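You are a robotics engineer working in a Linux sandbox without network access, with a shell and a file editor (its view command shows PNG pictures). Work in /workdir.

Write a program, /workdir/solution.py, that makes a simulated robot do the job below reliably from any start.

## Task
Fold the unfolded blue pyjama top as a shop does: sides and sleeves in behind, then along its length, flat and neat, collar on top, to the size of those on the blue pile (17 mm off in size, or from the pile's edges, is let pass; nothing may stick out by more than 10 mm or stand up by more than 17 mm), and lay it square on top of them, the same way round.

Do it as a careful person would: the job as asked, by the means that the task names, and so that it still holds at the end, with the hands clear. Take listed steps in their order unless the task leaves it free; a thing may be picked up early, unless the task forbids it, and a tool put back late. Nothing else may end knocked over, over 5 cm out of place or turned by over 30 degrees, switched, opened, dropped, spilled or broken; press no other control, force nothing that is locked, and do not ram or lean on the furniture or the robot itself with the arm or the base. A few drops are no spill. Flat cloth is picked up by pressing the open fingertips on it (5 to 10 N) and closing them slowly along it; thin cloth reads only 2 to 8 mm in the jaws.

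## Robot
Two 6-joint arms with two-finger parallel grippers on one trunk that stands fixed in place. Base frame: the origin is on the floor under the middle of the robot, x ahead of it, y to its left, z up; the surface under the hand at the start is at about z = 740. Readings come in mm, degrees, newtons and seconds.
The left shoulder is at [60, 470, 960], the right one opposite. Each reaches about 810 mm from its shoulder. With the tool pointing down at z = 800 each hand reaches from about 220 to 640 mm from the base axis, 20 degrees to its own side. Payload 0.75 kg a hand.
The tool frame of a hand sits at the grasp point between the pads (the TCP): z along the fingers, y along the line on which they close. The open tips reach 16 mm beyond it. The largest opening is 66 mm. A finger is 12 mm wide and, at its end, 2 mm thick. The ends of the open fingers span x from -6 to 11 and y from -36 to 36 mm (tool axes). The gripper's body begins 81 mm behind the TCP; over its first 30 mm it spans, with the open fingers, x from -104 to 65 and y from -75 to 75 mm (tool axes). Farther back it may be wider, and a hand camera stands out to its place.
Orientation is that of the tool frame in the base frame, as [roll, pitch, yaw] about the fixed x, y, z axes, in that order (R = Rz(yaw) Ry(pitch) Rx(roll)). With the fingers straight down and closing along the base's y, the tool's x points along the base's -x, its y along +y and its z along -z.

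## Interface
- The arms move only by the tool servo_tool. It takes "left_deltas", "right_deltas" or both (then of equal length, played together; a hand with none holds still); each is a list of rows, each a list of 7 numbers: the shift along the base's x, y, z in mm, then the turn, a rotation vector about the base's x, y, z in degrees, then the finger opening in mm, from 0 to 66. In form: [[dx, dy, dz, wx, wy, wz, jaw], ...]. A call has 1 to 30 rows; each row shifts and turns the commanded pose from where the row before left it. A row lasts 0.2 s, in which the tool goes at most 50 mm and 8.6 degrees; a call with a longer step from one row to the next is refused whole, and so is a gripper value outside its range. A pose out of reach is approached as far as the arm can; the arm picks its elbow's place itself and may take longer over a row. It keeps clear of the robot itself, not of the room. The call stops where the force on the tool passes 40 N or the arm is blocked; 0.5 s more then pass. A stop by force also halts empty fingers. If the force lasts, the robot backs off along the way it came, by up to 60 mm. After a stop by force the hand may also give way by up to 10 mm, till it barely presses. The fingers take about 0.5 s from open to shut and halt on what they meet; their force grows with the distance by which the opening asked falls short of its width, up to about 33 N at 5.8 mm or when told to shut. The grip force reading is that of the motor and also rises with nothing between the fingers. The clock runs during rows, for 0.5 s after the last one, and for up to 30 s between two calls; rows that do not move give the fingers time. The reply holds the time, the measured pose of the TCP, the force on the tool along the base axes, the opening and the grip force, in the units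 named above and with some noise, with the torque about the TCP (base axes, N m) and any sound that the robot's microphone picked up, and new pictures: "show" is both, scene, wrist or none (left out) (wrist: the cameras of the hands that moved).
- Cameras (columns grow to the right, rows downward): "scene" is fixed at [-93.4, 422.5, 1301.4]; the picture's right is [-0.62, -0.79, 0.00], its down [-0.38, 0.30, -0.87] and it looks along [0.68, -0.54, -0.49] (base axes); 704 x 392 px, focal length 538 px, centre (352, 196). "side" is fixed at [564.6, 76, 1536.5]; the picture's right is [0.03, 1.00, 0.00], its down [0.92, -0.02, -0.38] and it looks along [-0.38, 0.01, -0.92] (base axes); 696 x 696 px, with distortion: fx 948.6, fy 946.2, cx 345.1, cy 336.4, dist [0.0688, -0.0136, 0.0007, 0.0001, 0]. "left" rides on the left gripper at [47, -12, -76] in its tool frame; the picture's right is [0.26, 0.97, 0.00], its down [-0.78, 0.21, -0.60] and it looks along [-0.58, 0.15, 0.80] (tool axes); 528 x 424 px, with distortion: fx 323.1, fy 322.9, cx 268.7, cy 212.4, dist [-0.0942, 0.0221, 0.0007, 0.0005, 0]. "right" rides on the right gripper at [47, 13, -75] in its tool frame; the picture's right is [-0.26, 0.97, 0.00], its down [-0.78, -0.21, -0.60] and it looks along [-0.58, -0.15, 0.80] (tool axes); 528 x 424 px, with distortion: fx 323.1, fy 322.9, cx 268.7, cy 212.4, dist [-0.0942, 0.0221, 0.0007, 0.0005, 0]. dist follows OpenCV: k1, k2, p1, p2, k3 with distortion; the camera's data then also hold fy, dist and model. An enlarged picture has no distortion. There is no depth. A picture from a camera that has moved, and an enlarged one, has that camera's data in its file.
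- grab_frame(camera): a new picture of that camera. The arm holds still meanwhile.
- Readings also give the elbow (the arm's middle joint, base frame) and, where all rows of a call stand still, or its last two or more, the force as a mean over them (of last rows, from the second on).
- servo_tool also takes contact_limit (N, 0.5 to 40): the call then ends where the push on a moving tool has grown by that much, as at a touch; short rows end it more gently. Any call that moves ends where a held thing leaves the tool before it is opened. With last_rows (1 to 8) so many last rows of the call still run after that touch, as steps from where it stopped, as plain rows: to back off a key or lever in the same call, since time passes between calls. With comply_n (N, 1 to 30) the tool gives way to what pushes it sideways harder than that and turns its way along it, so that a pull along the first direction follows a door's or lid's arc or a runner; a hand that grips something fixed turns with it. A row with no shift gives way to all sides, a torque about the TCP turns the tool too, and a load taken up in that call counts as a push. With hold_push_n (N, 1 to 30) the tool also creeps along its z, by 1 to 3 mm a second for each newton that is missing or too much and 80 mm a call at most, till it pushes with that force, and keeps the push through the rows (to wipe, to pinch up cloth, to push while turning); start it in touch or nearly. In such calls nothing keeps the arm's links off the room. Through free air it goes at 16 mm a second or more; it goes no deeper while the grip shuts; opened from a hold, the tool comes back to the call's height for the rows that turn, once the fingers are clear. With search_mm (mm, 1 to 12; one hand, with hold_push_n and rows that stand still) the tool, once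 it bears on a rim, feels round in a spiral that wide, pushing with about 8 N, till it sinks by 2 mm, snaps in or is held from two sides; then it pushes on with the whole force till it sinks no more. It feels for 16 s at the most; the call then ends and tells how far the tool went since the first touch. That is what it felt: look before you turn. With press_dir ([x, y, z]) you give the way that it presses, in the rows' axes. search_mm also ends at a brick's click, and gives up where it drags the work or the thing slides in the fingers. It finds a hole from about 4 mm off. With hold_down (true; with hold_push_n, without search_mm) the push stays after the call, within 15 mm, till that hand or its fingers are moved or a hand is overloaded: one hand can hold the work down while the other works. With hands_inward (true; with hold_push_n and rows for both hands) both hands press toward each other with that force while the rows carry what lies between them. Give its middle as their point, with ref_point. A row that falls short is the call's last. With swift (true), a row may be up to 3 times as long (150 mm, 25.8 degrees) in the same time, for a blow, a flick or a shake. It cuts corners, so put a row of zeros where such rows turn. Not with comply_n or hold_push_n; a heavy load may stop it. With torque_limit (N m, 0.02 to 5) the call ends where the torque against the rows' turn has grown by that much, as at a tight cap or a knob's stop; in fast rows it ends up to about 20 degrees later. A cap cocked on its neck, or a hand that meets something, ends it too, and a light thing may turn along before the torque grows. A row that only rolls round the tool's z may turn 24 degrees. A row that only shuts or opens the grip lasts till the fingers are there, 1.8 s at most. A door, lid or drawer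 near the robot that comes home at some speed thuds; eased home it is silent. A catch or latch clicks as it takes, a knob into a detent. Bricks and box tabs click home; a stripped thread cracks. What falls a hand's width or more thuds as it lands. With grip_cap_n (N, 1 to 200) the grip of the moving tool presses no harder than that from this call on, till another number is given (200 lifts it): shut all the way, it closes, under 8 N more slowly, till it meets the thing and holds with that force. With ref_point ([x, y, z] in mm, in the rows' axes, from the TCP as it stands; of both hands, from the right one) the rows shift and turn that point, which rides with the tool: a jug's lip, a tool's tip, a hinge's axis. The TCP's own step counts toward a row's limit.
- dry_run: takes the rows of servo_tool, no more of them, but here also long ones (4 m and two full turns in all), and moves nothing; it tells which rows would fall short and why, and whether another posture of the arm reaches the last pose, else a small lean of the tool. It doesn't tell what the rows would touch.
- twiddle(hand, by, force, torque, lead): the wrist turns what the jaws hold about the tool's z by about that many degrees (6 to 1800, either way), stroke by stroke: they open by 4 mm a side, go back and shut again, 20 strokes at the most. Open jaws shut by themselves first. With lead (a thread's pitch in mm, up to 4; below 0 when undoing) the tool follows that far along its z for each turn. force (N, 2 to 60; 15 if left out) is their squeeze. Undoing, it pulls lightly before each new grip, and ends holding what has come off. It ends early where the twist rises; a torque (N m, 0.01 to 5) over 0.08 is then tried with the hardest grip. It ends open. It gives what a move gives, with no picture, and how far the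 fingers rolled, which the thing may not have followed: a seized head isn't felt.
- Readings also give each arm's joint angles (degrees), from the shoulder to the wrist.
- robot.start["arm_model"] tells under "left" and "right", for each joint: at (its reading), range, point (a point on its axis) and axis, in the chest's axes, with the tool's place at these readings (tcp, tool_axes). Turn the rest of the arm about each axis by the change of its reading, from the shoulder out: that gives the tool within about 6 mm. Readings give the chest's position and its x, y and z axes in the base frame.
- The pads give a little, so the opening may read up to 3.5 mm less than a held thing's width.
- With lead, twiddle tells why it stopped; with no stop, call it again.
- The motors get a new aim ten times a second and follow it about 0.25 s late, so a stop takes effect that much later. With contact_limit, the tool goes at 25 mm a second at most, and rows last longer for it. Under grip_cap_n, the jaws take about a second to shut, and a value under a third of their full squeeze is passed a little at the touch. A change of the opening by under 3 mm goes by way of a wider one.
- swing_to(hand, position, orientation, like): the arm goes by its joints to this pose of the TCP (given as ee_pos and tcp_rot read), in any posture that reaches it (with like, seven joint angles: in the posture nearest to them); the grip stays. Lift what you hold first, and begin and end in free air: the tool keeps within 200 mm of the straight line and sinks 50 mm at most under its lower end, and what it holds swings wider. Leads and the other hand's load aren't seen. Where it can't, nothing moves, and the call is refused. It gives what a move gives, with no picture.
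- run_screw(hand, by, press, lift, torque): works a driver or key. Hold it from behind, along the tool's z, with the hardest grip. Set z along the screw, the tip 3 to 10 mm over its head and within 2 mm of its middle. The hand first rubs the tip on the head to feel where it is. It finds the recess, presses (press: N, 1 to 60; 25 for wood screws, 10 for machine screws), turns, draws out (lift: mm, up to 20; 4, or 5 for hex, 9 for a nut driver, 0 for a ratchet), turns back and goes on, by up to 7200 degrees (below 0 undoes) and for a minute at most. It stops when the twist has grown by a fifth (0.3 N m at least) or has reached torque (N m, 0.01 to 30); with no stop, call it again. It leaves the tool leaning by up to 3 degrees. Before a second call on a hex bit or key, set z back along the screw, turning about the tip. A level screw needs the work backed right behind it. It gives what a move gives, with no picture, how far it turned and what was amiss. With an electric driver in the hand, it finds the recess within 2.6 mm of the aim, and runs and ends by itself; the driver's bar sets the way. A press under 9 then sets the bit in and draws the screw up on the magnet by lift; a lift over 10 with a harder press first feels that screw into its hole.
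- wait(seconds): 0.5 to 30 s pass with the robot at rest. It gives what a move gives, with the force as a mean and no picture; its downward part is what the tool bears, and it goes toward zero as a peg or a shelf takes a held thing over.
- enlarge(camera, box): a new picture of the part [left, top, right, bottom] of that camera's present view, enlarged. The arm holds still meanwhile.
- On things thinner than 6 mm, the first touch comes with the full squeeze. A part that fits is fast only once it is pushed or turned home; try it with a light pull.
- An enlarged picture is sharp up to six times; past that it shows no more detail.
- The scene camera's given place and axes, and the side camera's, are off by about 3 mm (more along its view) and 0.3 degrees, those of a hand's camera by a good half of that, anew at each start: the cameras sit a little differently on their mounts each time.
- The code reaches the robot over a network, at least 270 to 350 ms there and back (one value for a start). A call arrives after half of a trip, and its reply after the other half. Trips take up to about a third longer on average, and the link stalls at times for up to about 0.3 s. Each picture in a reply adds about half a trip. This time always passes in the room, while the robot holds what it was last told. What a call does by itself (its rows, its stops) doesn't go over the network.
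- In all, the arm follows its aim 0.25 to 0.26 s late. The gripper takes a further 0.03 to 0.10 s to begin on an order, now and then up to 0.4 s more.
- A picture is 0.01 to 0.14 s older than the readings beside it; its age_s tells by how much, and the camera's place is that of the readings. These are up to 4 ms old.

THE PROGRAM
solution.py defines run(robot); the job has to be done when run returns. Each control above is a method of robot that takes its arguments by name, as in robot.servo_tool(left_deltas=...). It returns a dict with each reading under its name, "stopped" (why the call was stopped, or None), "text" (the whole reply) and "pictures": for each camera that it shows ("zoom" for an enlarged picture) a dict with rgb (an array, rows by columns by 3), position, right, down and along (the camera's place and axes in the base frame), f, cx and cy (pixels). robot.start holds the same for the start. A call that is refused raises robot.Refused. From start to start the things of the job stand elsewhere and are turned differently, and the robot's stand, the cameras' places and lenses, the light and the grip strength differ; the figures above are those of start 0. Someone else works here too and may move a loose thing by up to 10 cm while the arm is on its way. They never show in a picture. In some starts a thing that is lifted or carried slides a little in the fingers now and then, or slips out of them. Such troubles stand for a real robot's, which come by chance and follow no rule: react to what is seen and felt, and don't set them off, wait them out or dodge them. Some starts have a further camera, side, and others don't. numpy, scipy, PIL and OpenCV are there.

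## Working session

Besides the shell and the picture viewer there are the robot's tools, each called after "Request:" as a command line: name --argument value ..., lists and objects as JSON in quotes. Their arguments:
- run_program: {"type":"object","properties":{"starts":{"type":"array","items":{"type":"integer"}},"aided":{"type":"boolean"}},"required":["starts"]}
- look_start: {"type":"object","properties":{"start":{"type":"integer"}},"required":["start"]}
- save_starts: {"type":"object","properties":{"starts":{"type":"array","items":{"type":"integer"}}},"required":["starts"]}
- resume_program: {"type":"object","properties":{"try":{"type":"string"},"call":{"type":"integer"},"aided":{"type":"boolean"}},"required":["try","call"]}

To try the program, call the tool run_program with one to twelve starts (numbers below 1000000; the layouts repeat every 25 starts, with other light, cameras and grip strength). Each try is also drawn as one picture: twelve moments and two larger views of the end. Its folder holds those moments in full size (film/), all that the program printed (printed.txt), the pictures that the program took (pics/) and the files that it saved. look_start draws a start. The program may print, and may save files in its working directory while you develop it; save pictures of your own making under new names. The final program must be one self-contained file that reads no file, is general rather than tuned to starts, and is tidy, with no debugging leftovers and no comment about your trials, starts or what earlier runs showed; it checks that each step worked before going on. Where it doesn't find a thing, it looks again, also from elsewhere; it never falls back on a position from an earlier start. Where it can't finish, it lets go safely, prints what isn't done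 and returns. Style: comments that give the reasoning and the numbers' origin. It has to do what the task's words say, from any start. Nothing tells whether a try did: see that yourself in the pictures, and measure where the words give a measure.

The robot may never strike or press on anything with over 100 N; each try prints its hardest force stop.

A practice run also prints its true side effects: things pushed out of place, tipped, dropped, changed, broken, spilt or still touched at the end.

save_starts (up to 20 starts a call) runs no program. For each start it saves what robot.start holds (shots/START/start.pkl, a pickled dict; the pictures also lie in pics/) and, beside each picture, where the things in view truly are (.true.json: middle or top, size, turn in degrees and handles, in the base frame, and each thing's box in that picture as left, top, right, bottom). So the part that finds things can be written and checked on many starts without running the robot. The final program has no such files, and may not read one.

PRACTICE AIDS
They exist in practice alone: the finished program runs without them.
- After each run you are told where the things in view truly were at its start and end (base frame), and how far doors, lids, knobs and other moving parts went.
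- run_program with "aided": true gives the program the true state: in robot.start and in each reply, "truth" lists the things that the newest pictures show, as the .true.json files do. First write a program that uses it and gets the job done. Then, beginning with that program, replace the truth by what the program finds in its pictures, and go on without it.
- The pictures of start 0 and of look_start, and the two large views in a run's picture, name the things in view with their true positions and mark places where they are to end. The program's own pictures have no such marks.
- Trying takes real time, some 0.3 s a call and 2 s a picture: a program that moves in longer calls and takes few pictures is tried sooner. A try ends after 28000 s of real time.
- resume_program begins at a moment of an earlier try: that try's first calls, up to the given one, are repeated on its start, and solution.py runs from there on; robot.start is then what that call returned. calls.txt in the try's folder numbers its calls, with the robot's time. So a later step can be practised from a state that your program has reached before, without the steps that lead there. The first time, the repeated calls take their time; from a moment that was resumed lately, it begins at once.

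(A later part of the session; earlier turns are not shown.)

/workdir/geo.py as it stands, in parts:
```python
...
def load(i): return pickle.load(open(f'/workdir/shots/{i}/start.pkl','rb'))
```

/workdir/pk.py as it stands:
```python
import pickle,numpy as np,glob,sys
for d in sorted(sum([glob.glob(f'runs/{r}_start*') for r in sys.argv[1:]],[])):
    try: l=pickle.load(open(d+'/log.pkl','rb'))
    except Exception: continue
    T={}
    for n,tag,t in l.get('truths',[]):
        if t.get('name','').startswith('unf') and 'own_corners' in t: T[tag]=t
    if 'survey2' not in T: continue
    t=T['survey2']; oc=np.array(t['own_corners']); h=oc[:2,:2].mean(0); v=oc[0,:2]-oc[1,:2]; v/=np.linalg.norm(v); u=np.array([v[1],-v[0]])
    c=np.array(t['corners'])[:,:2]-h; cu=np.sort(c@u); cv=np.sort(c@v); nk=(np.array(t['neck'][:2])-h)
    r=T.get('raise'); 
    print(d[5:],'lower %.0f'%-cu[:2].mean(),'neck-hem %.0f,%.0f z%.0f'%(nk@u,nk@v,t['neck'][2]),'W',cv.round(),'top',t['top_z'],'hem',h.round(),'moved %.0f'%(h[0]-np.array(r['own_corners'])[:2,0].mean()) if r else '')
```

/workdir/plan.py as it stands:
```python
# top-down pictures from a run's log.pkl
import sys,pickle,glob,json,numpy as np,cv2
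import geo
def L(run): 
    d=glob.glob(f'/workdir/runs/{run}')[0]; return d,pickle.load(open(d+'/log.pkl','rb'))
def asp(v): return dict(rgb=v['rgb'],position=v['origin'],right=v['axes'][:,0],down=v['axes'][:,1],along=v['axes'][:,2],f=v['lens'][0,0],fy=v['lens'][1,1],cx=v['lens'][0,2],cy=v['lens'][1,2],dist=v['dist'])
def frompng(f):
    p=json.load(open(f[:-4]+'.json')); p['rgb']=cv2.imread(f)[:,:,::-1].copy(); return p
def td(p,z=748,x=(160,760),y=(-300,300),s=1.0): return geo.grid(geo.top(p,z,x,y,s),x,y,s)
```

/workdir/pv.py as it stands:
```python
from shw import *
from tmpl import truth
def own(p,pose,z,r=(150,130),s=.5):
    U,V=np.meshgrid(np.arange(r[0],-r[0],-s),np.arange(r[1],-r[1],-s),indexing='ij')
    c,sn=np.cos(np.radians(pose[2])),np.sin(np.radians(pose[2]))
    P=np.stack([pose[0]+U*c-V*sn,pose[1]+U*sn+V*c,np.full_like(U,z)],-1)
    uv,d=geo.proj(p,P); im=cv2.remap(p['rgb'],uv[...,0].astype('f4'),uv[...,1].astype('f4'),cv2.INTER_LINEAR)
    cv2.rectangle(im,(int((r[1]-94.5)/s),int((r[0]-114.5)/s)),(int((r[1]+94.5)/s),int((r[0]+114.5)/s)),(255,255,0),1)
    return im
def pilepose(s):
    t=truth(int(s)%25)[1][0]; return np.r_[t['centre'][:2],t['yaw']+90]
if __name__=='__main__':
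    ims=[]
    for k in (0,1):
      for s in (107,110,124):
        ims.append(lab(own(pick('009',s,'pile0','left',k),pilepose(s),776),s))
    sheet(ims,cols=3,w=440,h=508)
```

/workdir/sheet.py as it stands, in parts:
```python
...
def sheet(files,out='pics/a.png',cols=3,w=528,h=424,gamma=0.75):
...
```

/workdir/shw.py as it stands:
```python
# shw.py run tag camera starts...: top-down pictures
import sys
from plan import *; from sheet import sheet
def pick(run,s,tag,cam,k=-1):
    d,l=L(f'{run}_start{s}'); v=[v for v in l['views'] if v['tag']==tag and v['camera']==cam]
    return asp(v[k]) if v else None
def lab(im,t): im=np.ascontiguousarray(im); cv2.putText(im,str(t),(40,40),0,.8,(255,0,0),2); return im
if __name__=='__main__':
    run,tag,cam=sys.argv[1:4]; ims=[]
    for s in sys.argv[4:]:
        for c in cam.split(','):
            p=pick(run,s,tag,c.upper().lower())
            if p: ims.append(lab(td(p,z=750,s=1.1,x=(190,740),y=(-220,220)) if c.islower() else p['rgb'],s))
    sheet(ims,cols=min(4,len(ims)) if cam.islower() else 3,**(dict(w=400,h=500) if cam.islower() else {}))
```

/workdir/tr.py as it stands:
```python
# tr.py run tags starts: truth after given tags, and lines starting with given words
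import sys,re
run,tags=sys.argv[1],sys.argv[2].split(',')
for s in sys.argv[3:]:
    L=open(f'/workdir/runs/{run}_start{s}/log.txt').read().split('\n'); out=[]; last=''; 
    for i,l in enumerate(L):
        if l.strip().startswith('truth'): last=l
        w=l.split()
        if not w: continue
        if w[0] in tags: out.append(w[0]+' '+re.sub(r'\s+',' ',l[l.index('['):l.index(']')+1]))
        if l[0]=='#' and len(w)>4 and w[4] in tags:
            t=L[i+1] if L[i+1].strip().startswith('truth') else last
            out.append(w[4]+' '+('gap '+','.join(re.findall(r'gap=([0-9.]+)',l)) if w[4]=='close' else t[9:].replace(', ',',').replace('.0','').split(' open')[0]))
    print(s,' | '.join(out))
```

```bash
cd /workdir; cat > ev.py <<'E'
# ev.py run starts: packet on the table and on the pile, top-down in their own frames
from pv import *
import re
def num(run,s,word):
    ls=[l for l in open(f'runs/{run}_start{s}/log.txt') if l.startswith(word+' [')]
    return np.array(ls[-1][ls[-1].index('[')+1:ls[-1].index(']')].split(),float) if ls else None
def truepile(run,s):
    d,l=L(f'{run}_start{s}'); t=[t for n,g,t in l['truths'] if t['name'].startswith('folded') and t['centre'][2]>765]
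    return np.r_[t[-1]['centre'][:2],t[-1]['yaw']+90] if t else pilepose(s)
if __name__=='__main__':
    run=sys.argv[1]; a=[]; b=[]
    for s in sys.argv[2:]:
        p=pick(run,s,'pile1','left'); q=pick(run,s,'survey2','left'); pk=num(run,s,'packet')
        if p is None: continue
        a.append(lab(own(q,pk,765,r=(160,135)),s)); b.append(lab(own(p,truepile(run,s),800,r=(160,135)),s))
    n=min(5,len(a)); ims=[]
    for i in range(0,len(a),n):
        for r in (a,b): ims+=r[i:i+n]+[np.zeros((9,9,3),'u1')]*(n-len(r[i:i+n]))
    sheet(ims,cols=n,w=300,h=355)
E
python3 ev.py 017 307 318 324 301 310 314 300 302 323; python3 tr.py 017 close,strip,packet,placed 307 318 324 301 310 314 300 320 302 323 | sed 's/close gap/g/g'; python3 pk.py 017; for s in 307 318 324 301 310 314 300 302 323; do grep truth runs/017_start$s/log.txt | tail -1 | sed 's/.*top/top/'; done
```

```text
307 g 2.7,2.7 | strip [711.3 2.1 1.3 100.4 93.4 87.8 96. 85.4 83.5] | g 3.9,3.9 | packet [464.3 -1.1 1.8 235. 189.7] | g 5.1 | placed [ 4.9 -3.9 -3.5 260.2 200.8]
318 g 2.4,2.6 | strip [703. -32.6 -1. 90.2 83.6 90.8 77.5 80.9 91.2] | g 3.6,2.9 | packet [456.2 -39.4 -2. 231. 177.5] | g 8.9 | placed [ 5.1 -6.6 -2.7 228.7 174.4]
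324 g 2.2,2.2 | strip [705.1 -11.1 1.8 111.1 89.1 87.8 86.9 88.5 92.4] | g 4.1,3.0 | packet [439.5 -18.8 0.8 206.5 196.3] | g 4.4 | placed [ 6.9 -0.4 -6.1 232.7 186. ]
301 g 2.4,1.0 | g 2.4 | strip [713.7 -4.5 1.6 88.6 87.3 89.8 91.4 87.4 86.8] | g 2.4,2.1 | packet [457.7 -11. 3.5 231.9 196.1] | g 3.5 | placed [ 5.1 3.7 -0. 231.3 180.4]
310 g 2.6,2.6 | strip [705.6 -19.5 -0. 91.4 84.7 86.5 94.8 86.6 87.5] | g 4.4,3.3 | packet [445.8 -24.6 0.4 207.8 188.9] | g 4.0 | placed [ 4.2 5.3 -6.8 226.7 193. ]
314 g 2.6,2.6 | strip [709.1 -47.4 0.7 101.9 92.4 87.4 89.9 89.7 87.4] | g 3.9,4.2 | packet [444.3 -43.5 0.6 206.3 195.5] | g 4.7 | placed [ -0. -7.1 -3.7 225.3 194.8]
300 g 2.3,2.9 | strip [711.9 -2.2 -1.5 111. 94.6 91. 73.6 80.1 89.1] | g 4.2,3.9 | packet [451.7 10.5 -2.7 215.2 189.1] | g 7.3 | placed [ 4.7 11.2 1.2 226.8 205.7]
320 g 1.9,2.2
302 g 2.4,2.2 | strip [702. -15.3 0.1 86.8 82.6 85.6 93.9 88.5 92.2] | g 3.8,3.5 | packet [448.6 -16.2 1. 229.8 186.2] | g 8.6 | placed [ 0.4 0.2 -2.3 230.5 197. ]
323 g 2.5,2.5 | strip [704.6 -56.4 -0.6 99.1 89.5 92. 76.6 81.3 89.8] | g 3.9,3.9 | packet [449.6 -61. -1. 209.7 197.5] | g 8.1 | placed [ 6.9 3.7 4.8 233.4 189.5]
017_start300 lower 184 neck-hem -10,-27 z776 W [-97. -93.  79.  89.] top 800.0 hem [534.   5.] moved -0
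017_start301 lower 188 neck-hem 25,16 z744 W [-94. -89.  94. 103.] top 785.0 hem [537. -22.] moved -0
017_start302 lower 179 neck-hem 35,8 z742 W [-85. -76.  91.  92.] top 781.0 hem [512. -26.] moved -0
017_start307 lower 182 neck-hem 38,1 z742 W [-94. -69.  93.  93.] top 775.0 hem [529.  -2.] moved -0
017_start310 lower 180 neck-hem -44,6 z775 W [-94. -91.  92.  92.] top 810.0 hem [530. -29.] moved -0
017_start314 lower 183 neck-hem -40,-9 z773 W [-96. -92.  92.  94.] top 801.0 hem [536. -46.] moved -1
017_start318 lower 180 neck-hem 38,-5 z743 W [-88. -84.  83.  87.] top 783.0 hem [526. -38.] moved -2
017_start323 lower 173 neck-hem -11,-5 z762 W [-96. -87.  90.  95.] top 806.0 hem [527. -70.] moved 0
017_start324 lower 183 neck-hem -60,-16 z781 W [-100.  -96.   86.   94.] top 811.0 hem [530. -16.] moved -0
top 837.0 open 0.25
top 845.0 open 0.24
top 835.0 open 0.29
top 837.0 open 0.24
top 839.0 open 0.28
top 829.0 open 0.29
top 823.0 open 0.28
top 832.0 open 0.28
top 818.0 open 0.28
```

View /workdir/pics/a.png

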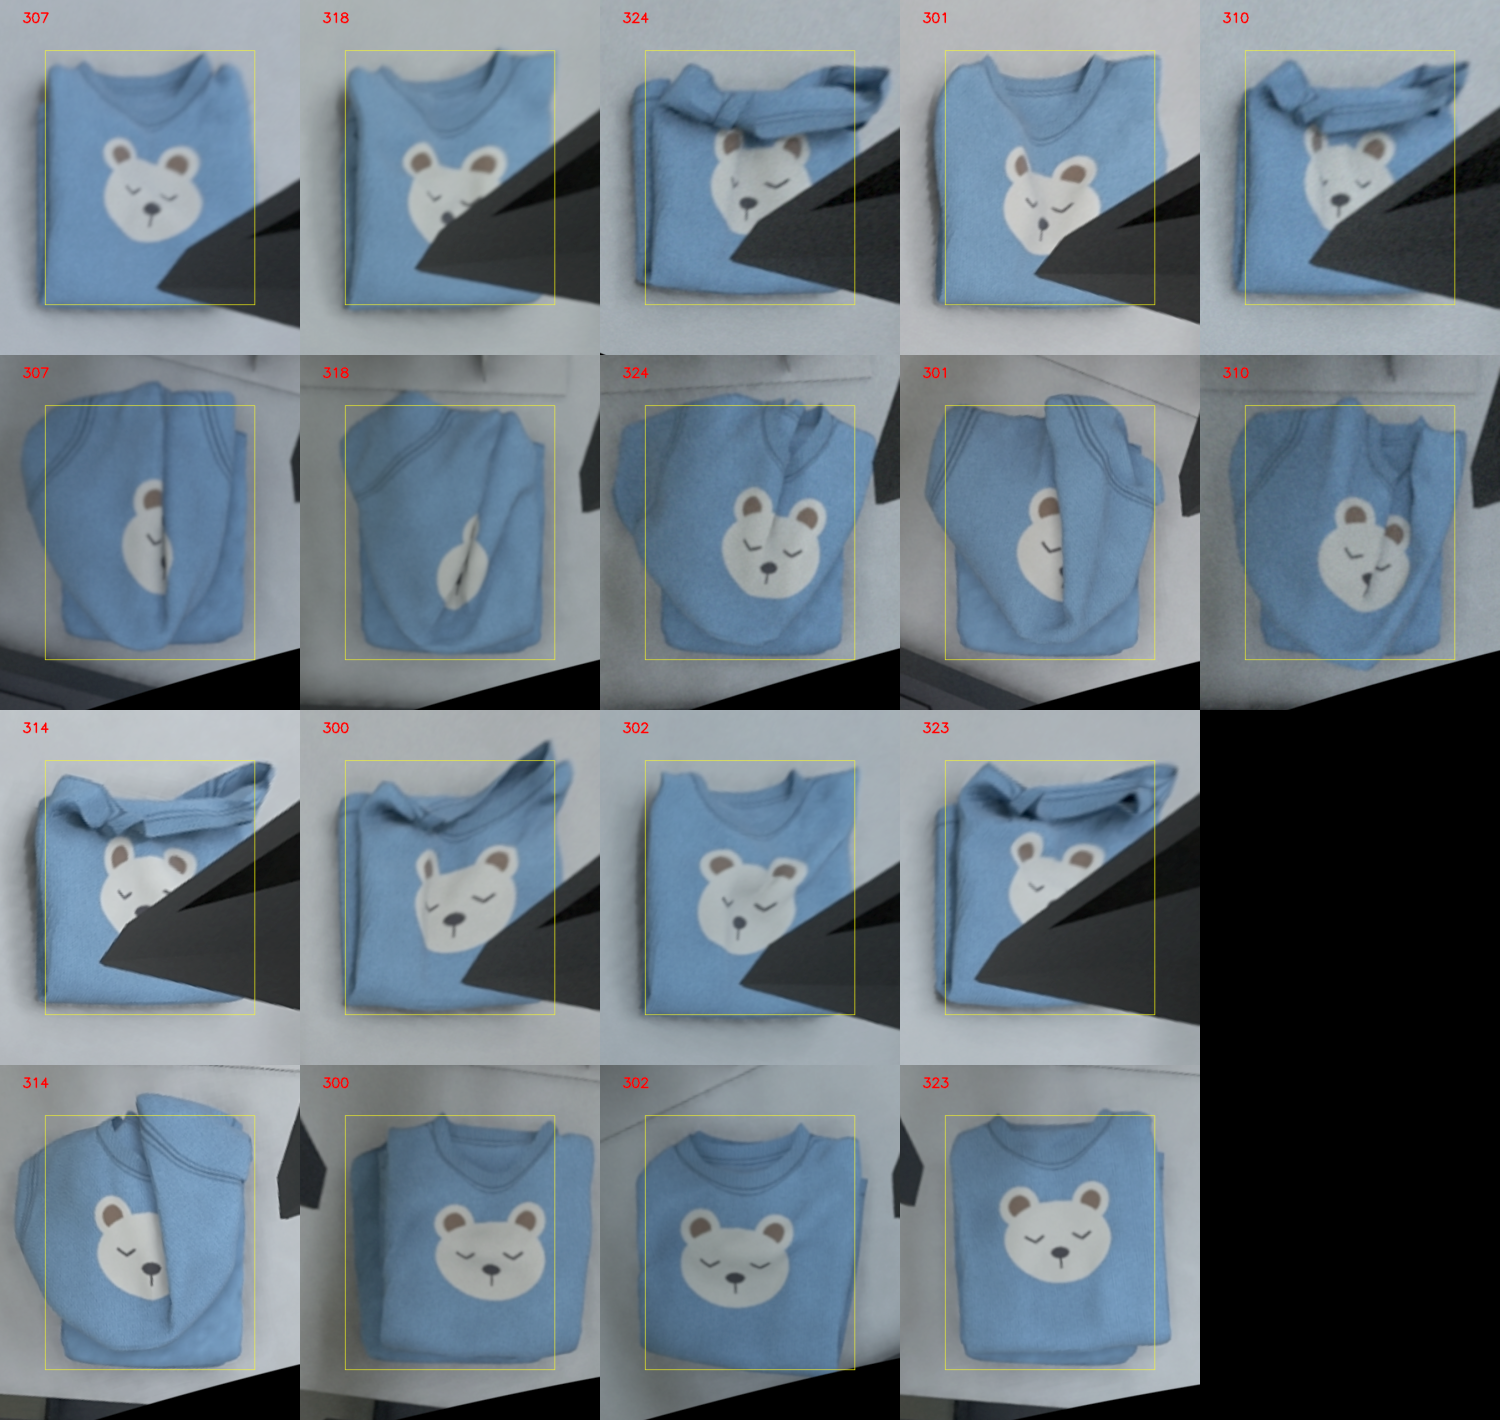

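```bash
cd /workdir; python3 - <<'E'
from shw import *
ims=[]
for s in (307,310,323):
    for tag,c in (('raise','scene'),('flip','scene'),('lay','left'),('open2','left')):
        p=pick('017',s,tag,c); im=p['rgb']
        if c=='scene': im=im[130:392,130:560]
        ims.append(lab(im,f'{s} {tag}'))
sheet(ims,cols=4,w=440,h=350)
E
for s in 307 310 324 301; do grep -A1 -E "half (raise|flip|lay|open2|up2)" runs/017_start$s/log.txt | sed -E 's/F=\[[^]]*\]//g; s/rt[0-9]+ half//; s/truth.*neck/neck/' | grep -v '^--' | cut -c1-170; done
```

```text
#30 72.8s  raise | l [207.8  61.2 895.9] e=[-0.6 -2.4  5.9]  gap=3.3 | r [211.5 -76.4 893.9] e=[-0.   1.3  3.9]  gap=3.9
   neck [186.0, -14.0, 895.0] top 905.0 open 0.43
#32 76.7s  flip | l [504.8  70.  802.2] e=[0.  0.2 4.1]  gap=3.3 | r [510.9 -70.  798.6] e=[1.6 1.4 0.6]  gap=3.6
   neck [486.0, -8.0, 799.0] top 821.0 open 0.24
#33 78.8s  lay | l [508.9  70.  777.9] e=[ 1.2  0.1 -0.1]  gap=3.3 | r [513.  -70.  778.4] e=[0.7 1.3 0.4]  gap=3.6
   neck [492.0, -9.0, 784.0] top 801.0 open 0.24
#34 80.9s  open2 | l [522.5  76.6 777.4] e=[-0.1 -0.8 -0.6]  gap=37.2 | r [527.9 -77.5 777.6] e=[ 0.2  0.3 -0.5]  gap=37.5
   neck [494.0, -6.0, 776.0] top 807.0 open 0.25
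#35 82.8s  up2 | l [528.   81.1 828.4] e=[-0.   0.9 -9.6]  gap=37.2 | r [533.2 -79.7 829. ] e=[ 0.   0.5 -9. ]  gap=37.5
   neck [567.0, 0.0, 742.0] top 775.0 open 0.28
#30 71.0s  raise | l [204.8  51.  893.9] e=[ 0.1 -1.3  4.8]  gap=3.9 | r [202.7 -89.6 896.3] e=[-1.9  2.2  7.2]  gap=3.2
   neck [181.0, -19.0, 893.0] top 907.0 open 0.44
#32 74.9s  flip | l [505.8  53.7 800.1] e=[3.5 3.3 3. ]  gap=3.6 | r [498.2 -91.3 800.6] e=[0.6 2.2 3.5]  gap=3.1
   neck [486.0, -21.0, 806.0] top 825.0 open 0.25
#33 76.9s  lay | l [507.5  50.6 778.3] e=[2.2 0.3 1.2]  gap=3.6 | r [503.1 -92.2 778.5] e=[2.6 1.4 1.4]  gap=3.1
   neck [493.0, -23.0, 791.0] top 806.0 open 0.25
#34 79.0s  open2 | l [520.3  55.2 778.8] e=[-0.3 -1.7  1.7]  gap=36.6 | r [ 516.3 -102.7  774.4] e=[ 0.9 -1.6 -2.7]  gap=37.1
   neck [487.0, -21.0, 778.0] top 812.0 open 0.26
#35 81.0s  up2 | l [523.4  58.3 832.7] e=[-2.7 -1.  -4.4]  gap=36.6 | r [ 519.2 -106.1  827.3] e=[-1.5 -2.3 -9.8]  gap=37.1
   neck [487.0, -22.0, 774.0] top 809.0 open 0.26
#30 68.8s  raise | l [202.8  44.4 893.5] e=[-0.5 -1.5  3.6]  gap=3.7 | r [ 206.2 -101.9  897.2] e=[-1.8  2.3  7.2]  gap=2.6
   neck [184.0, -29.0, 893.0] top 905.0 open 0.43
#32 72.6s  flip | l [500.   48.2 800.3] e=[1.3 0.2 2.4]  gap=3.3 | r [ 498.1 -100.7  801. ] e=[1.6 1.4 3. ]  gap=2.2
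   neck [483.0, -28.0, 812.0] top 830.0 open 0.25
#33 74.5s  lay | l [502.9  46.3 778.6] e=[ 1.2 -1.6  0.7]  gap=3.3 | r [ 500.9 -101.5  780.2] e=[1.3 0.7 2.3]  gap=2.2
   neck [496.0, -30.0, 799.0] top 812.0 open 0.25
#34 76.5s  open2 | l [516.4  53.7 779. ] e=[-0.5 -1.   1.1]  gap=36.6 | r [ 513.1 -109.8  777.7] e=[-1.4 -0.3 -0.3]  gap=37.4
   neck [487.0, -30.0, 798.0] top 809.0 open 0.25
#35 78.2s  up2 | l [523.   57.4 831.4] e=[ 0.6  0.2 -6.6]  gap=36.6 | r [ 518.  -113.6  827.2] e=[ -1.9  -1.5 -10.7]  gap=37.4
   neck [470.0, -31.0, 781.0] top 812.0 open 0.25
#36 81.0s  raise | l [211.4  55.7 897.4] e=[-0.1 -0.9  7.6]  gap=1.8 | r [214.1 -89.5 893.5] e=[-1.3  0.3  3.7]  gap=2.1
   neck [198.0, -19.0, 895.0] top 910.0 open 0.43
#38 84.7s  flip | l [511.5  67.5 801.3] e=[0.9 4.6 3.5]  gap=1.0 | r [509.7 -84.3 799.2] e=[ 0.7 -0.7  1.4]  gap=2.1
   neck [499.0, -13.0, 806.0] top 824.0 open 0.26
#39 86.7s  lay | l [514.2  64.2 778.6] e=[0.6 1.2 0.8]  gap=1.0 | r [512.9 -82.7 778.8] e=[0.8 0.8 1. ]  gap=2.1
   neck [507.0, -14.0, 789.0] top 808.0 open 0.26
#40 88.7s  open2 | l [528.2  69.7 778.5] e=[-0.5 -0.2  0.7]  gap=37.1 | r [527.1 -90.1 778.8] e=[-0.   0.6  0.9]  gap=37.1
   neck [502.0, -12.0, 791.0] top 810.0 open 0.26
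#41 90.5s  up2 | l [532.7  73.6 830.9] e=[-1.5  1.3 -6.9]  gap=37.1 | r [530.6 -94.7 831.5] e=[-1.9 -1.4 -6.4]  gap=37.1
   neck [562.0, -6.0, 742.0] top 784.0 open 0.29
```

View /workdir/pics/a.png

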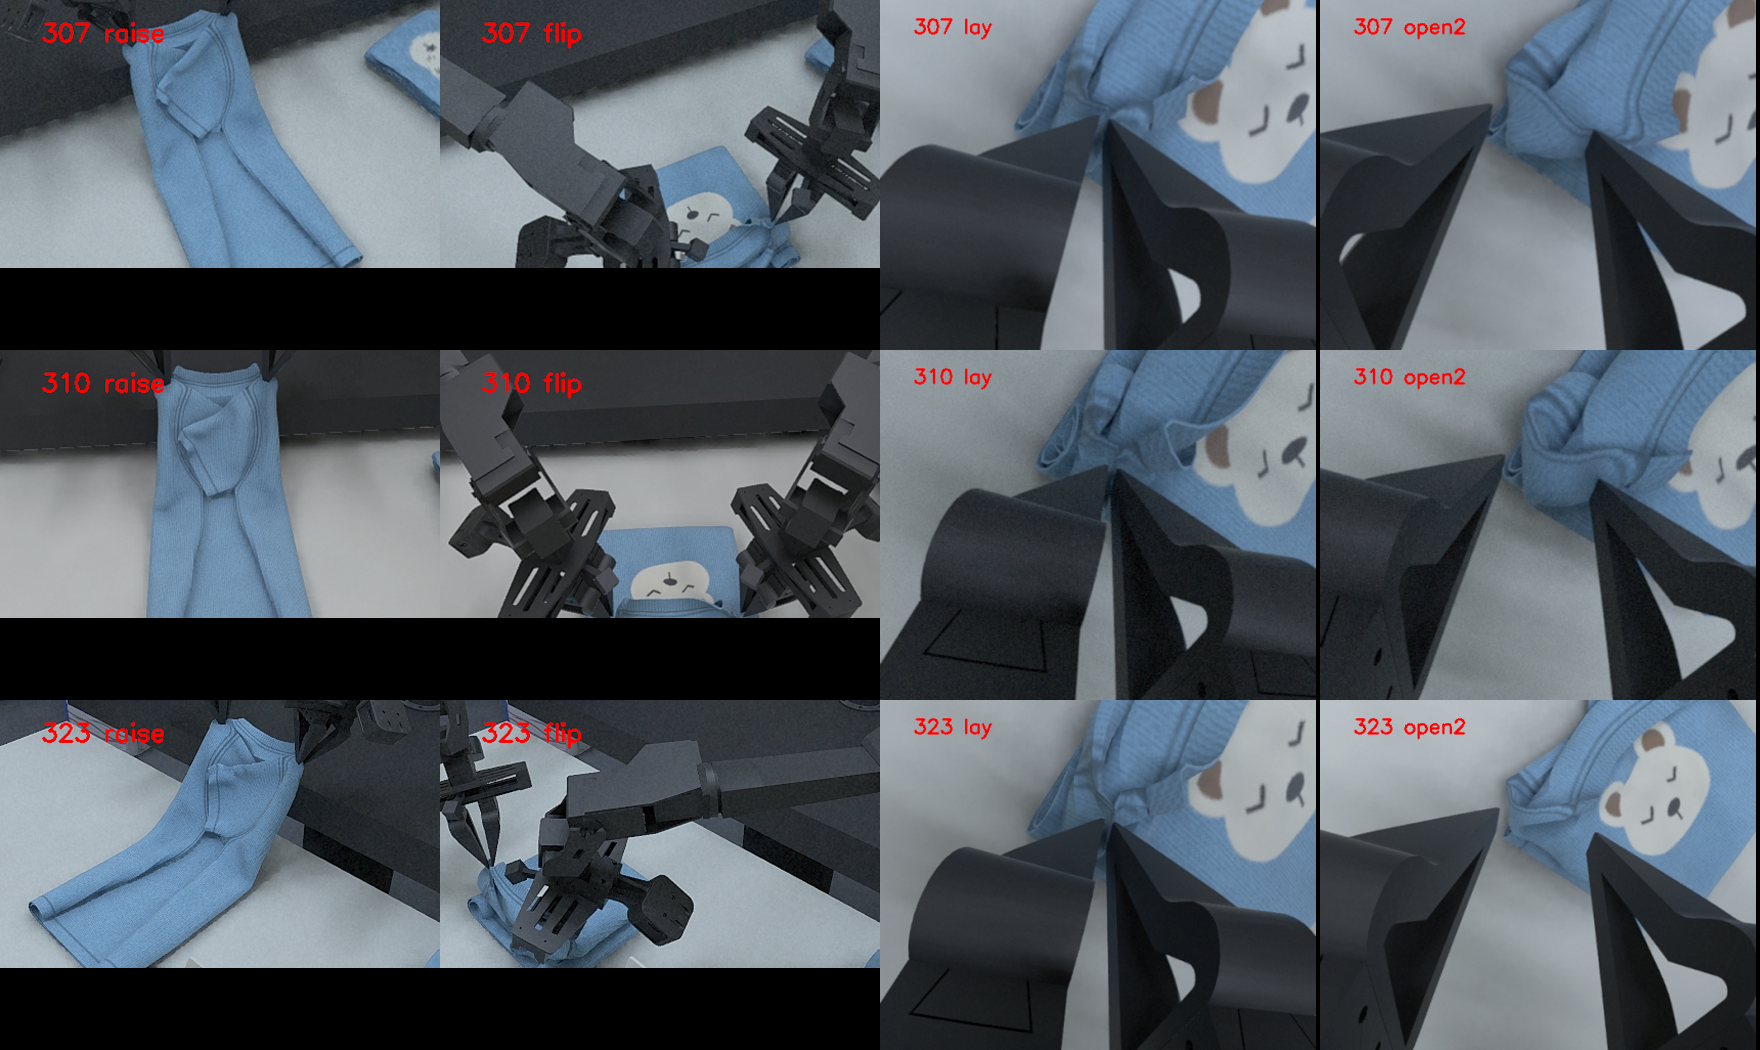

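```bash
cd /workdir; python3 - <<'E'
from shw import *
import glob,pickle
for d in sorted(glob.glob('runs/011_*')+glob.glob('runs/017_*')+glob.glob('runs/015_*')):
    l=pickle.load(open(d+'/log.pkl','rb')); out=[]; last={}
    if not any(g=='lay3' for n,g,t in l['truths']): continue
    for n,g,t in l['truths']:
        k='top' if t['name'].startswith('folded') and t['centre'][2]>765 else 'low' if t['name'].startswith('folded') else 'leaf' if 'leaflet' in t['name'] else None
        if k:
            c=np.r_[t['centre'][:2],t['yaw']]
            if k in last and np.abs(c-last[k]).max()>1.5: out.append(f'{k}@{g}{(c-last[k]).astype(int).tolist()}')
            last[k]=c
    print(d[5:],' '.join(out))
ims=[]
for s in (300,302,323):
    for tag,c in (('close','left'),('hang','left'),('hang','scene'),('lay3','left'),('lay3','scene')):
        p=pick('017',s,tag,c); im=p['rgb']
        ims.append(lab(im,f'{s} {tag}'))
sheet(ims,cols=5,w=390,h=310)
E
for s in 300 323; do grep -A1 -E "carry (hang|bring|lay3|open3)" runs/017_start$s/log.txt | sed -E 's/rt[0-9]+ carry//' | grep -v '^--' | cut -c1-170; done
```

```text
011_start101 top@lay3[-7, 16, -3] low@pile1[-3, 6, -1]
011_start102 top@lay3[0, 2, 0]
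011_start107 
011_start110 
011_start114 
011_start118 
011_start120 top@lay3[1, 4, -1]
011_start123 
015_start216 top@lay3[2, 12, -1] low@lay3[1, 8, -1]
015_start224 
017_start300 top@lay3[-6, 32, 2] low@lay3[-2, 14, 1]
017_start301 leaf@survey2[5, -2, 1]
017_start302 
017_start307 
017_start310 
017_start314 
017_start318 
017_start323 top@lay3[-2, 12, 2] low@lay3[1, 6, 1]
017_start324 
#44 101.0s  hang | l [453.6  81.9 824.7] e=[-1.4  3.9 -4.5] F=[ 4.3 -5.  -1.9] gap=6.5
   truth [[525, 106, 804], [532, -33, 749], [481, -42, 752], [492, 63, 780]] neck [561.0, 27.0, 765.0] top 845.0 open 0.22
#45 104.1s  bring | l [370.  407.1 877.1] e=[1.7 1.7 7.9] F=[ 2.5  0.6 -1.9] gap=6.5
   truth [[424, 448, 845], [459, 350, 745], [414, 322, 742], [410, 394, 831]] neck [475.0, 389.0, 795.0] top 896.0 open 0.18
#46 106.8s  lay3 | l [351.7 547.8 818. ] e=[-1.7  0.7  2.9] F=[-1.6 -1.7  0.7] gap=6.8
   truth [[426, 561, 792], [452, 412, 770], [399, 386, 766], [396, 513, 790]] neck [466.0, 480.0, 783.0] top 840.0 open 0.26
#47 108.8s  open3 | l [349.4 567.1 817.6] e=[-1.9  0.   2.4] F=[-2.4 -2.4  0.7] gap=49.9
   truth [[433, 560, 787], [452, 412, 769], [398, 387, 758], [398, 511, 786]] neck [472.0, 474.0, 783.0] top 823.0 open 0.28
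#44 102.3s  hang | l [460.4  13.2 798.6] e=[-2.5  2.7 -9.8] F=[ 1.1 -1.2 -1.6] gap=6.7
   truth [[519, 24, 775], [529, -124, 745], [485, -8, 782], [517, 10, 783]] neck [572.0, -41.0, 742.0] top 814.0 open 0.26
#45 105.2s  bring | l [373.9 279.7 854. ] e=[ 3.2 -0.1 10.6] F=[ 3.2 -1.2 -2.3] gap=6.7
   truth [[422, 306, 828], [453, 188, 745], [400, 262, 833], [425, 292, 835]] neck [480.0, 274.0, 769.0] top 870.0 open 0.22
#46 107.6s  lay3 | l [360.  428.7 804. ] e=[-3.   2.4  3.6] F=[ 1.7 -1.2  1.7] gap=6.7
   truth [[422, 427, 788], [444, 276, 786], [388, 400, 800], [419, 421, 800]] neck [474.0, 365.0, 767.0] top 822.0 open 0.28
#47 109.7s  open3 | l [358.1 448.8 802.1] e=[-3.8  2.6  1.7] F=[-4.2 -1.2  0.7] gap=50.1
   truth [[422, 428, 788], [444, 276, 786], [388, 398, 804], [419, 422, 800]] neck [474.0, 365.0, 766.0] top 818.0 open 0.28
```

View /workdir/pics/a.png

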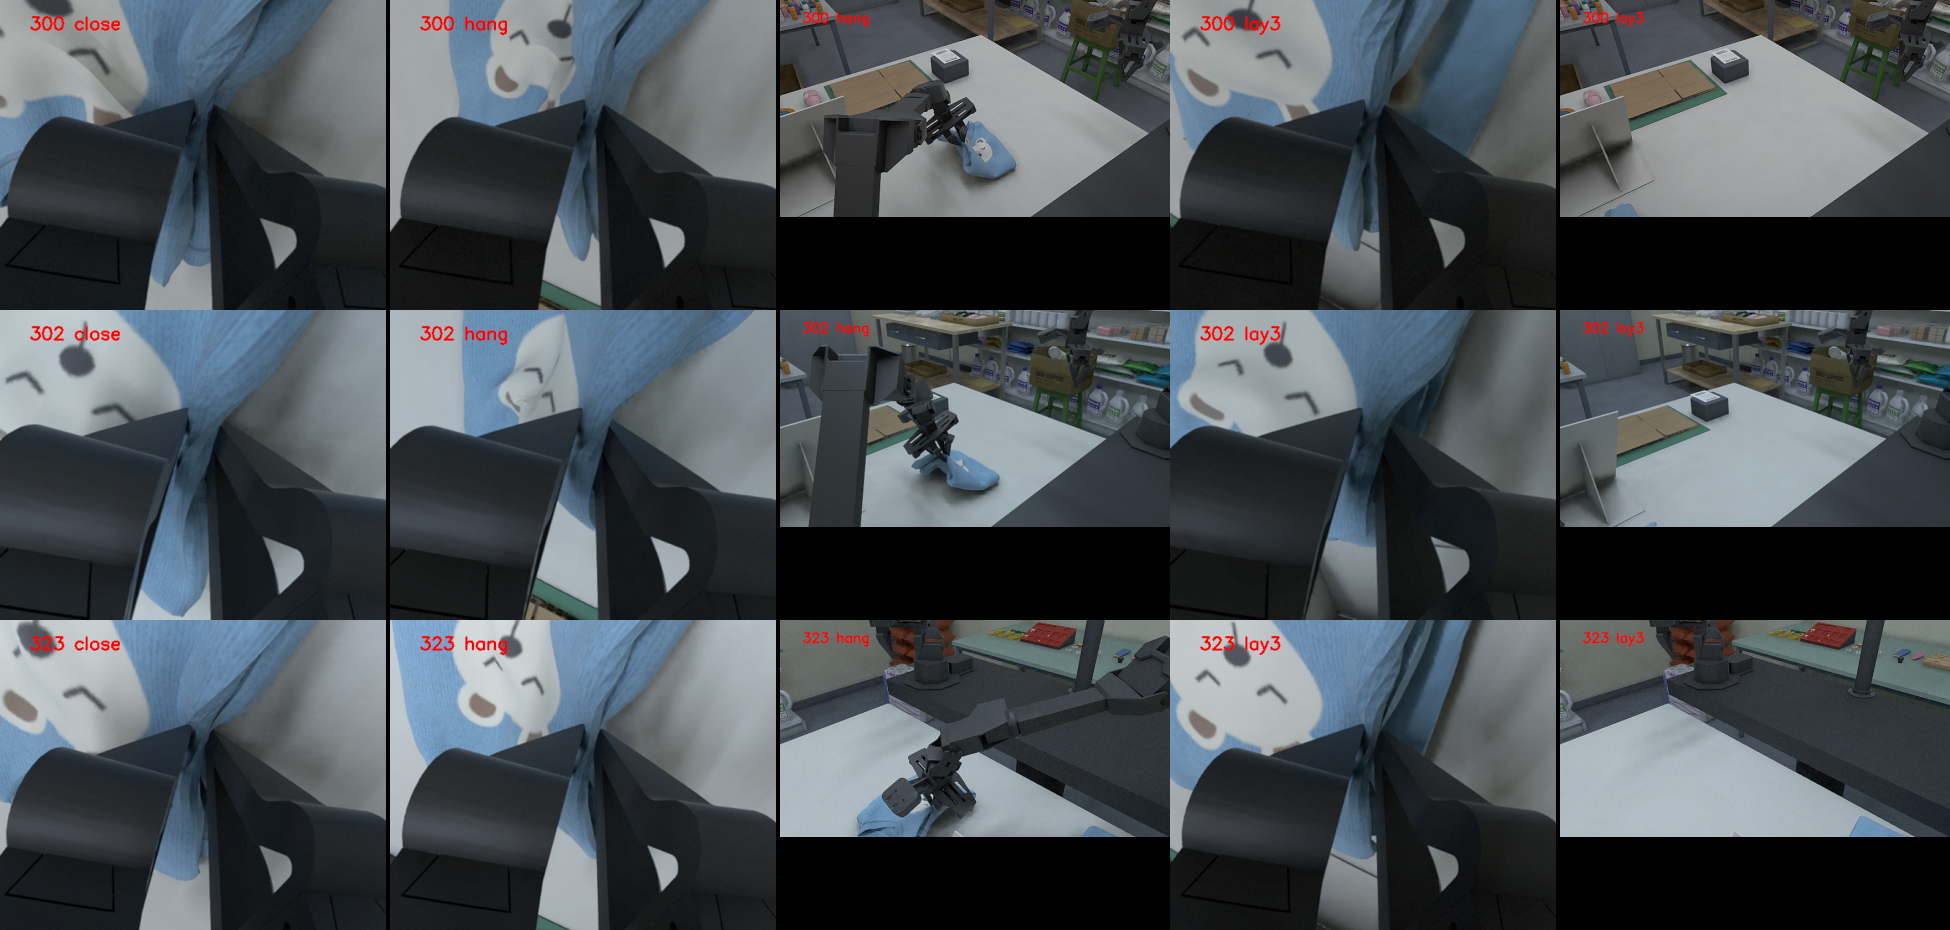

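```bash
cd /workdir; python3 - <<'E'
import glob,pickle,numpy as np
for d in sorted(glob.glob('runs/01[0157]_*')):
    l=pickle.load(open(d+'/log.pkl','rb')); T={}
    for n,g,t in l.get('truths',[]):
        if t['name'].startswith('unf') and 'own_corners' in t: T[g]=t
    if 'survey1' not in T: continue
    t=T['survey1']; oc=np.array(t['own_corners']); 
    print(d[5:],'flat top',T['survey0']['top_z'] if 'survey0' in T else '','strip top',t['top_z'],'hemcorner sep %.0f'%(oc[0,1]-oc[1,1]),'z',oc[:2,2],'| packet',T['survey2']['top_z'] if 'survey2' in T else '', T['pile1']['top_z'] if 'pile1' in T else '')
E
sed -n '/pinch press/,$p' runs/017_start320/log.txt | cut -c1-200 | head -24
```

```text
010_start100 flat top 747.0 strip top 771.0 hemcorner sep 180 z [747. 748.] | packet 776.0 830.0
010_start101 flat top 749.0 strip top 767.0 hemcorner sep 178 z [747. 748.] | packet 781.0 830.0
010_start102 flat top 748.0 strip top 767.0 hemcorner sep 173 z [747. 748.] | packet 804.0 834.0
010_start107 flat top 747.0 strip top 768.0 hemcorner sep 173 z [748. 748.] | packet 782.0 822.0
010_start110 flat top 747.0 strip top 766.0 hemcorner sep 176 z [747. 747.] | packet 779.0 826.0
010_start114 flat top 747.0 strip top 766.0 hemcorner sep 171 z [748. 747.] | packet  
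010_start118 flat top 750.0 strip top 767.0 hemcorner sep 164 z [748. 748.] | packet 788.0 825.0
010_start120 flat top 748.0 strip top 767.0 hemcorner sep 178 z [747. 749.] | packet 813.0 843.0
010_start123 flat top 747.0 strip top 766.0 hemcorner sep 180 z [747. 747.] | packet 779.0 838.0
010_start124 flat top 757.0 strip top 767.0 hemcorner sep 191 z [747. 747.] | packet 784.0 828.0
011_start100 flat top 747.0 strip top 768.0 hemcorner sep 174 z [747. 748.] | packet  
011_start101 flat top 749.0 strip top 767.0 hemcorner sep 156 z [747. 747.] | packet 811.0 831.0
011_start102 flat top 748.0 strip top 766.0 hemcorner sep 161 z [747. 747.] | packet 785.0 832.0
011_start107 flat top 748.0 strip top 766.0 hemcorner sep 158 z [747. 747.] | packet 781.0 826.0
011_start110 flat top 747.0 strip top 767.0 hemcorner sep 176 z [747. 749.] | packet 780.0 825.0
011_start114 flat top 747.0 strip top 772.0 hemcorner sep 159 z [748. 747.] | packet 783.0 835.0
011_start118 flat top 751.0 strip top 767.0 hemcorner sep 161 z [747. 748.] | packet 777.0 839.0
011_start120 flat top 751.0 strip top 766.0 hemcorner sep 171 z [747. 748.] | packet 798.0 824.0
011_start123 flat top 748.0 strip top 767.0 hemcorner sep 171 z [747. 747.] | packet 780.0 836.0
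015_start200 flat top 748.0 strip top 767.0 hemcorner sep 156 z [747. 750.] | packet  
015_start201 flat top 756.0 strip top 767.0 hemcorner sep 166 z [747. 747.] | packet  
015_start202 flat top 748.0 strip top 768.0 hemcorner sep 156 z [751. 747.] | packet  
015_start207 flat top 748.0 strip top 767.0 hemcorner sep 154 z [749. 747.] | packet  
015_start211 flat top 749.0 strip top 766.0 hemcorner sep 162 z [747. 748.] | packet  
015_start214 flat top 748.0 strip top 767.0 hemcorner sep 151 z [751. 749.] | packet  
015_start216 flat top 748.0 strip top 768.0 hemcorner sep 152 z [752. 750.] | packet 791.0 824.0
015_start218 flat top 749.0 strip top 768.0 hemcorner sep 149 z [752. 749.] | packet  
015_start220 flat top 748.0 strip top 767.0 hemcorner sep 150 z [747. 752.] | packet  
015_start224 flat top 753.0 strip top 771.0 hemcorner sep 182 z [747. 747.] | packet 785.0 824.0
017_start300 flat top 748.0 strip top 766.0 hemcorner sep 162 z [748. 751.] | packet 800.0 823.0
017_start301 flat top 749.0 strip top 767.0 hemcorner sep 160 z [748. 748.] | packet 785.0 837.0
017_start302 flat top 748.0 strip top 767.0 hemcorner sep 153 z [746. 747.] | packet 781.0 832.0
017_start307 flat top 750.0 strip top 767.0 hemcorner sep 165 z [747. 747.] | packet 775.0 837.0
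017_start310 flat top 747.0 strip top 773.0 hemcorner sep 164 z [752. 748.] | packet 810.0 839.0
017_start314 flat top 750.0 strip top 767.0 hemcorner sep 167 z [747. 747.] | packet 801.0 829.0
017_start318 flat top 749.0 strip top 767.0 hemcorner sep 148 z [748. 753.] | packet 783.0 845.0
017_start323 flat top 748.0 strip top 767.0 hemcorner sep 157 z [747. 751.] | packet 806.0 819.0
017_start324 flat top 753.0 strip top 766.0 hemcorner sep 172 z [747. 747.] | packet 811.0 835.0
#13 31.1s rt99 pinch press | l [366.4 233.5 742.1] e=[ 1.  -2.4 -3.4] F=[-2.9  1.4  7.2] gap=40.0 | r [ 365.6 -275.7  739.8] e=[ 0.  -0.1 -5.7] F=[-2.1 -1.  11.3] gap=39.7
   truth [[694, 149, 742], [701, -184, 742], [357, -271, 741], [360, 229, 741]] neck [267.0, -20.0, 742.0] top 748.0 open 1.0
#14 33.0s rt135 pinch close | l [368.6 217.  741.9] e=[  2.2 -16.6  -0.3] F=[-3.   3.3 10. ] gap=1.9 | r [ 364.6 -259.5  740.1] e=[-1.  16.2  0.3] F=[-1.8 -3.3  7. ] gap=2.2
   truth [[694, 148, 742], [700, -185, 742], [356, -261, 741], [364, 221, 740]] neck [274.0, -20.0, 742.0] top 753.0 open 1.0
#15 36.7s rt207 fold_sides over | r [368.5   7.1 802.2] e=[-0.7  1.   8.8] F=[-3.2 -5.1  0.4] gap=2.2
   truth [[694, 148, 742], [701, -117, 746], [361, 6, 803], [364, 219, 740]] neck [273.0, -20.0, 742.0] top 811.0 open 0.79
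#16 38.6s rt241 fold_sides over2 | r [342.1  35.1 757.6] e=[-1.   1.9  0.1] F=[2.3 2.  1.7] gap=2.2
   truth [[694, 148, 742], [687, -96, 752], [335, 33, 758], [364, 219, 740]] neck [272.0, -19.0, 742.0] top 767.0 open 0.75
#17 40.0s rt260 fold_sides open | r [342.1  46.4 758.4] e=[-1.   1.2  0.9] F=[-4.  -6.9  0.6] gap=30.2
   truth [[694, 148, 742], [687, -96, 751], [349, 41, 754], [365, 219, 740]] neck [272.0, -19.0, 742.0] top 767.0 open 0.75
#18 42.9s rt292 fold_sides up | r [ 331.3 -218.6  900.7] e=[1.3 1.4 0.7] F=[ 3.2  1.5 -1.2] gap=65.9
   truth [[694, 148, 742], [687, -96, 751], [349, 41, 754], [365, 218, 740]] neck [272.0, -19.0, 742.0] top 767.0 open 0.74
#19 44.4s rt309 fold_sides over | l [366.9 195.  780.4] e=[ -2.2 238.7 -13. ] F=[ 0.6 -0.1  1.8] gap=0.0 STOP stopped in row 4 (left hand): the held thing left the tool; the commanded pose i
   truth [[694, 148, 742], [687, -96, 751], [349, 41, 754], [360, 224, 741]] neck [271.0, -19.0, 742.0] top 767.0 open 0.75
Traceback (most recent call last):
  File "solution.py", line 781, in run
    try: main(spy)
         ~~~~^^^^^
  File "solution.py", line 721, in main
    pose=fold_sides(rig,pose,v)
  File "solution.py", line 614, in fold_sides
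    SPY.tag='over'; rig.move({a:[wp(s) for s in v['ss']]},pace=40 if len(v['ss'])>5 else 150)
                    ~~~~~~~~^^^^^^^^^^^^^^^^^^^^^^^^^^^^^^^^^^^^^^^^^^^^^^^^^^^^^^^^^^^^^^^^^
  File "solution.py", line 513, in move
```

```bash
cd /workdir; python3 - <<'E'
from shw import *
ims=[]
for s in (300,302,323):
    ims.append(lab(pick('017',s,'profile','left')['rgb'],s))
for s in (320,307,301):
    d,l=L(f'017_start{s}'); v=[v for v in l['views'] if v['tag']=='close' and v['camera']=='left'][0]; ims.append(lab(v['rgb'],f'{s} sleeve L'))
sheet(ims,cols=3)
E
```

```text
(no output)
```

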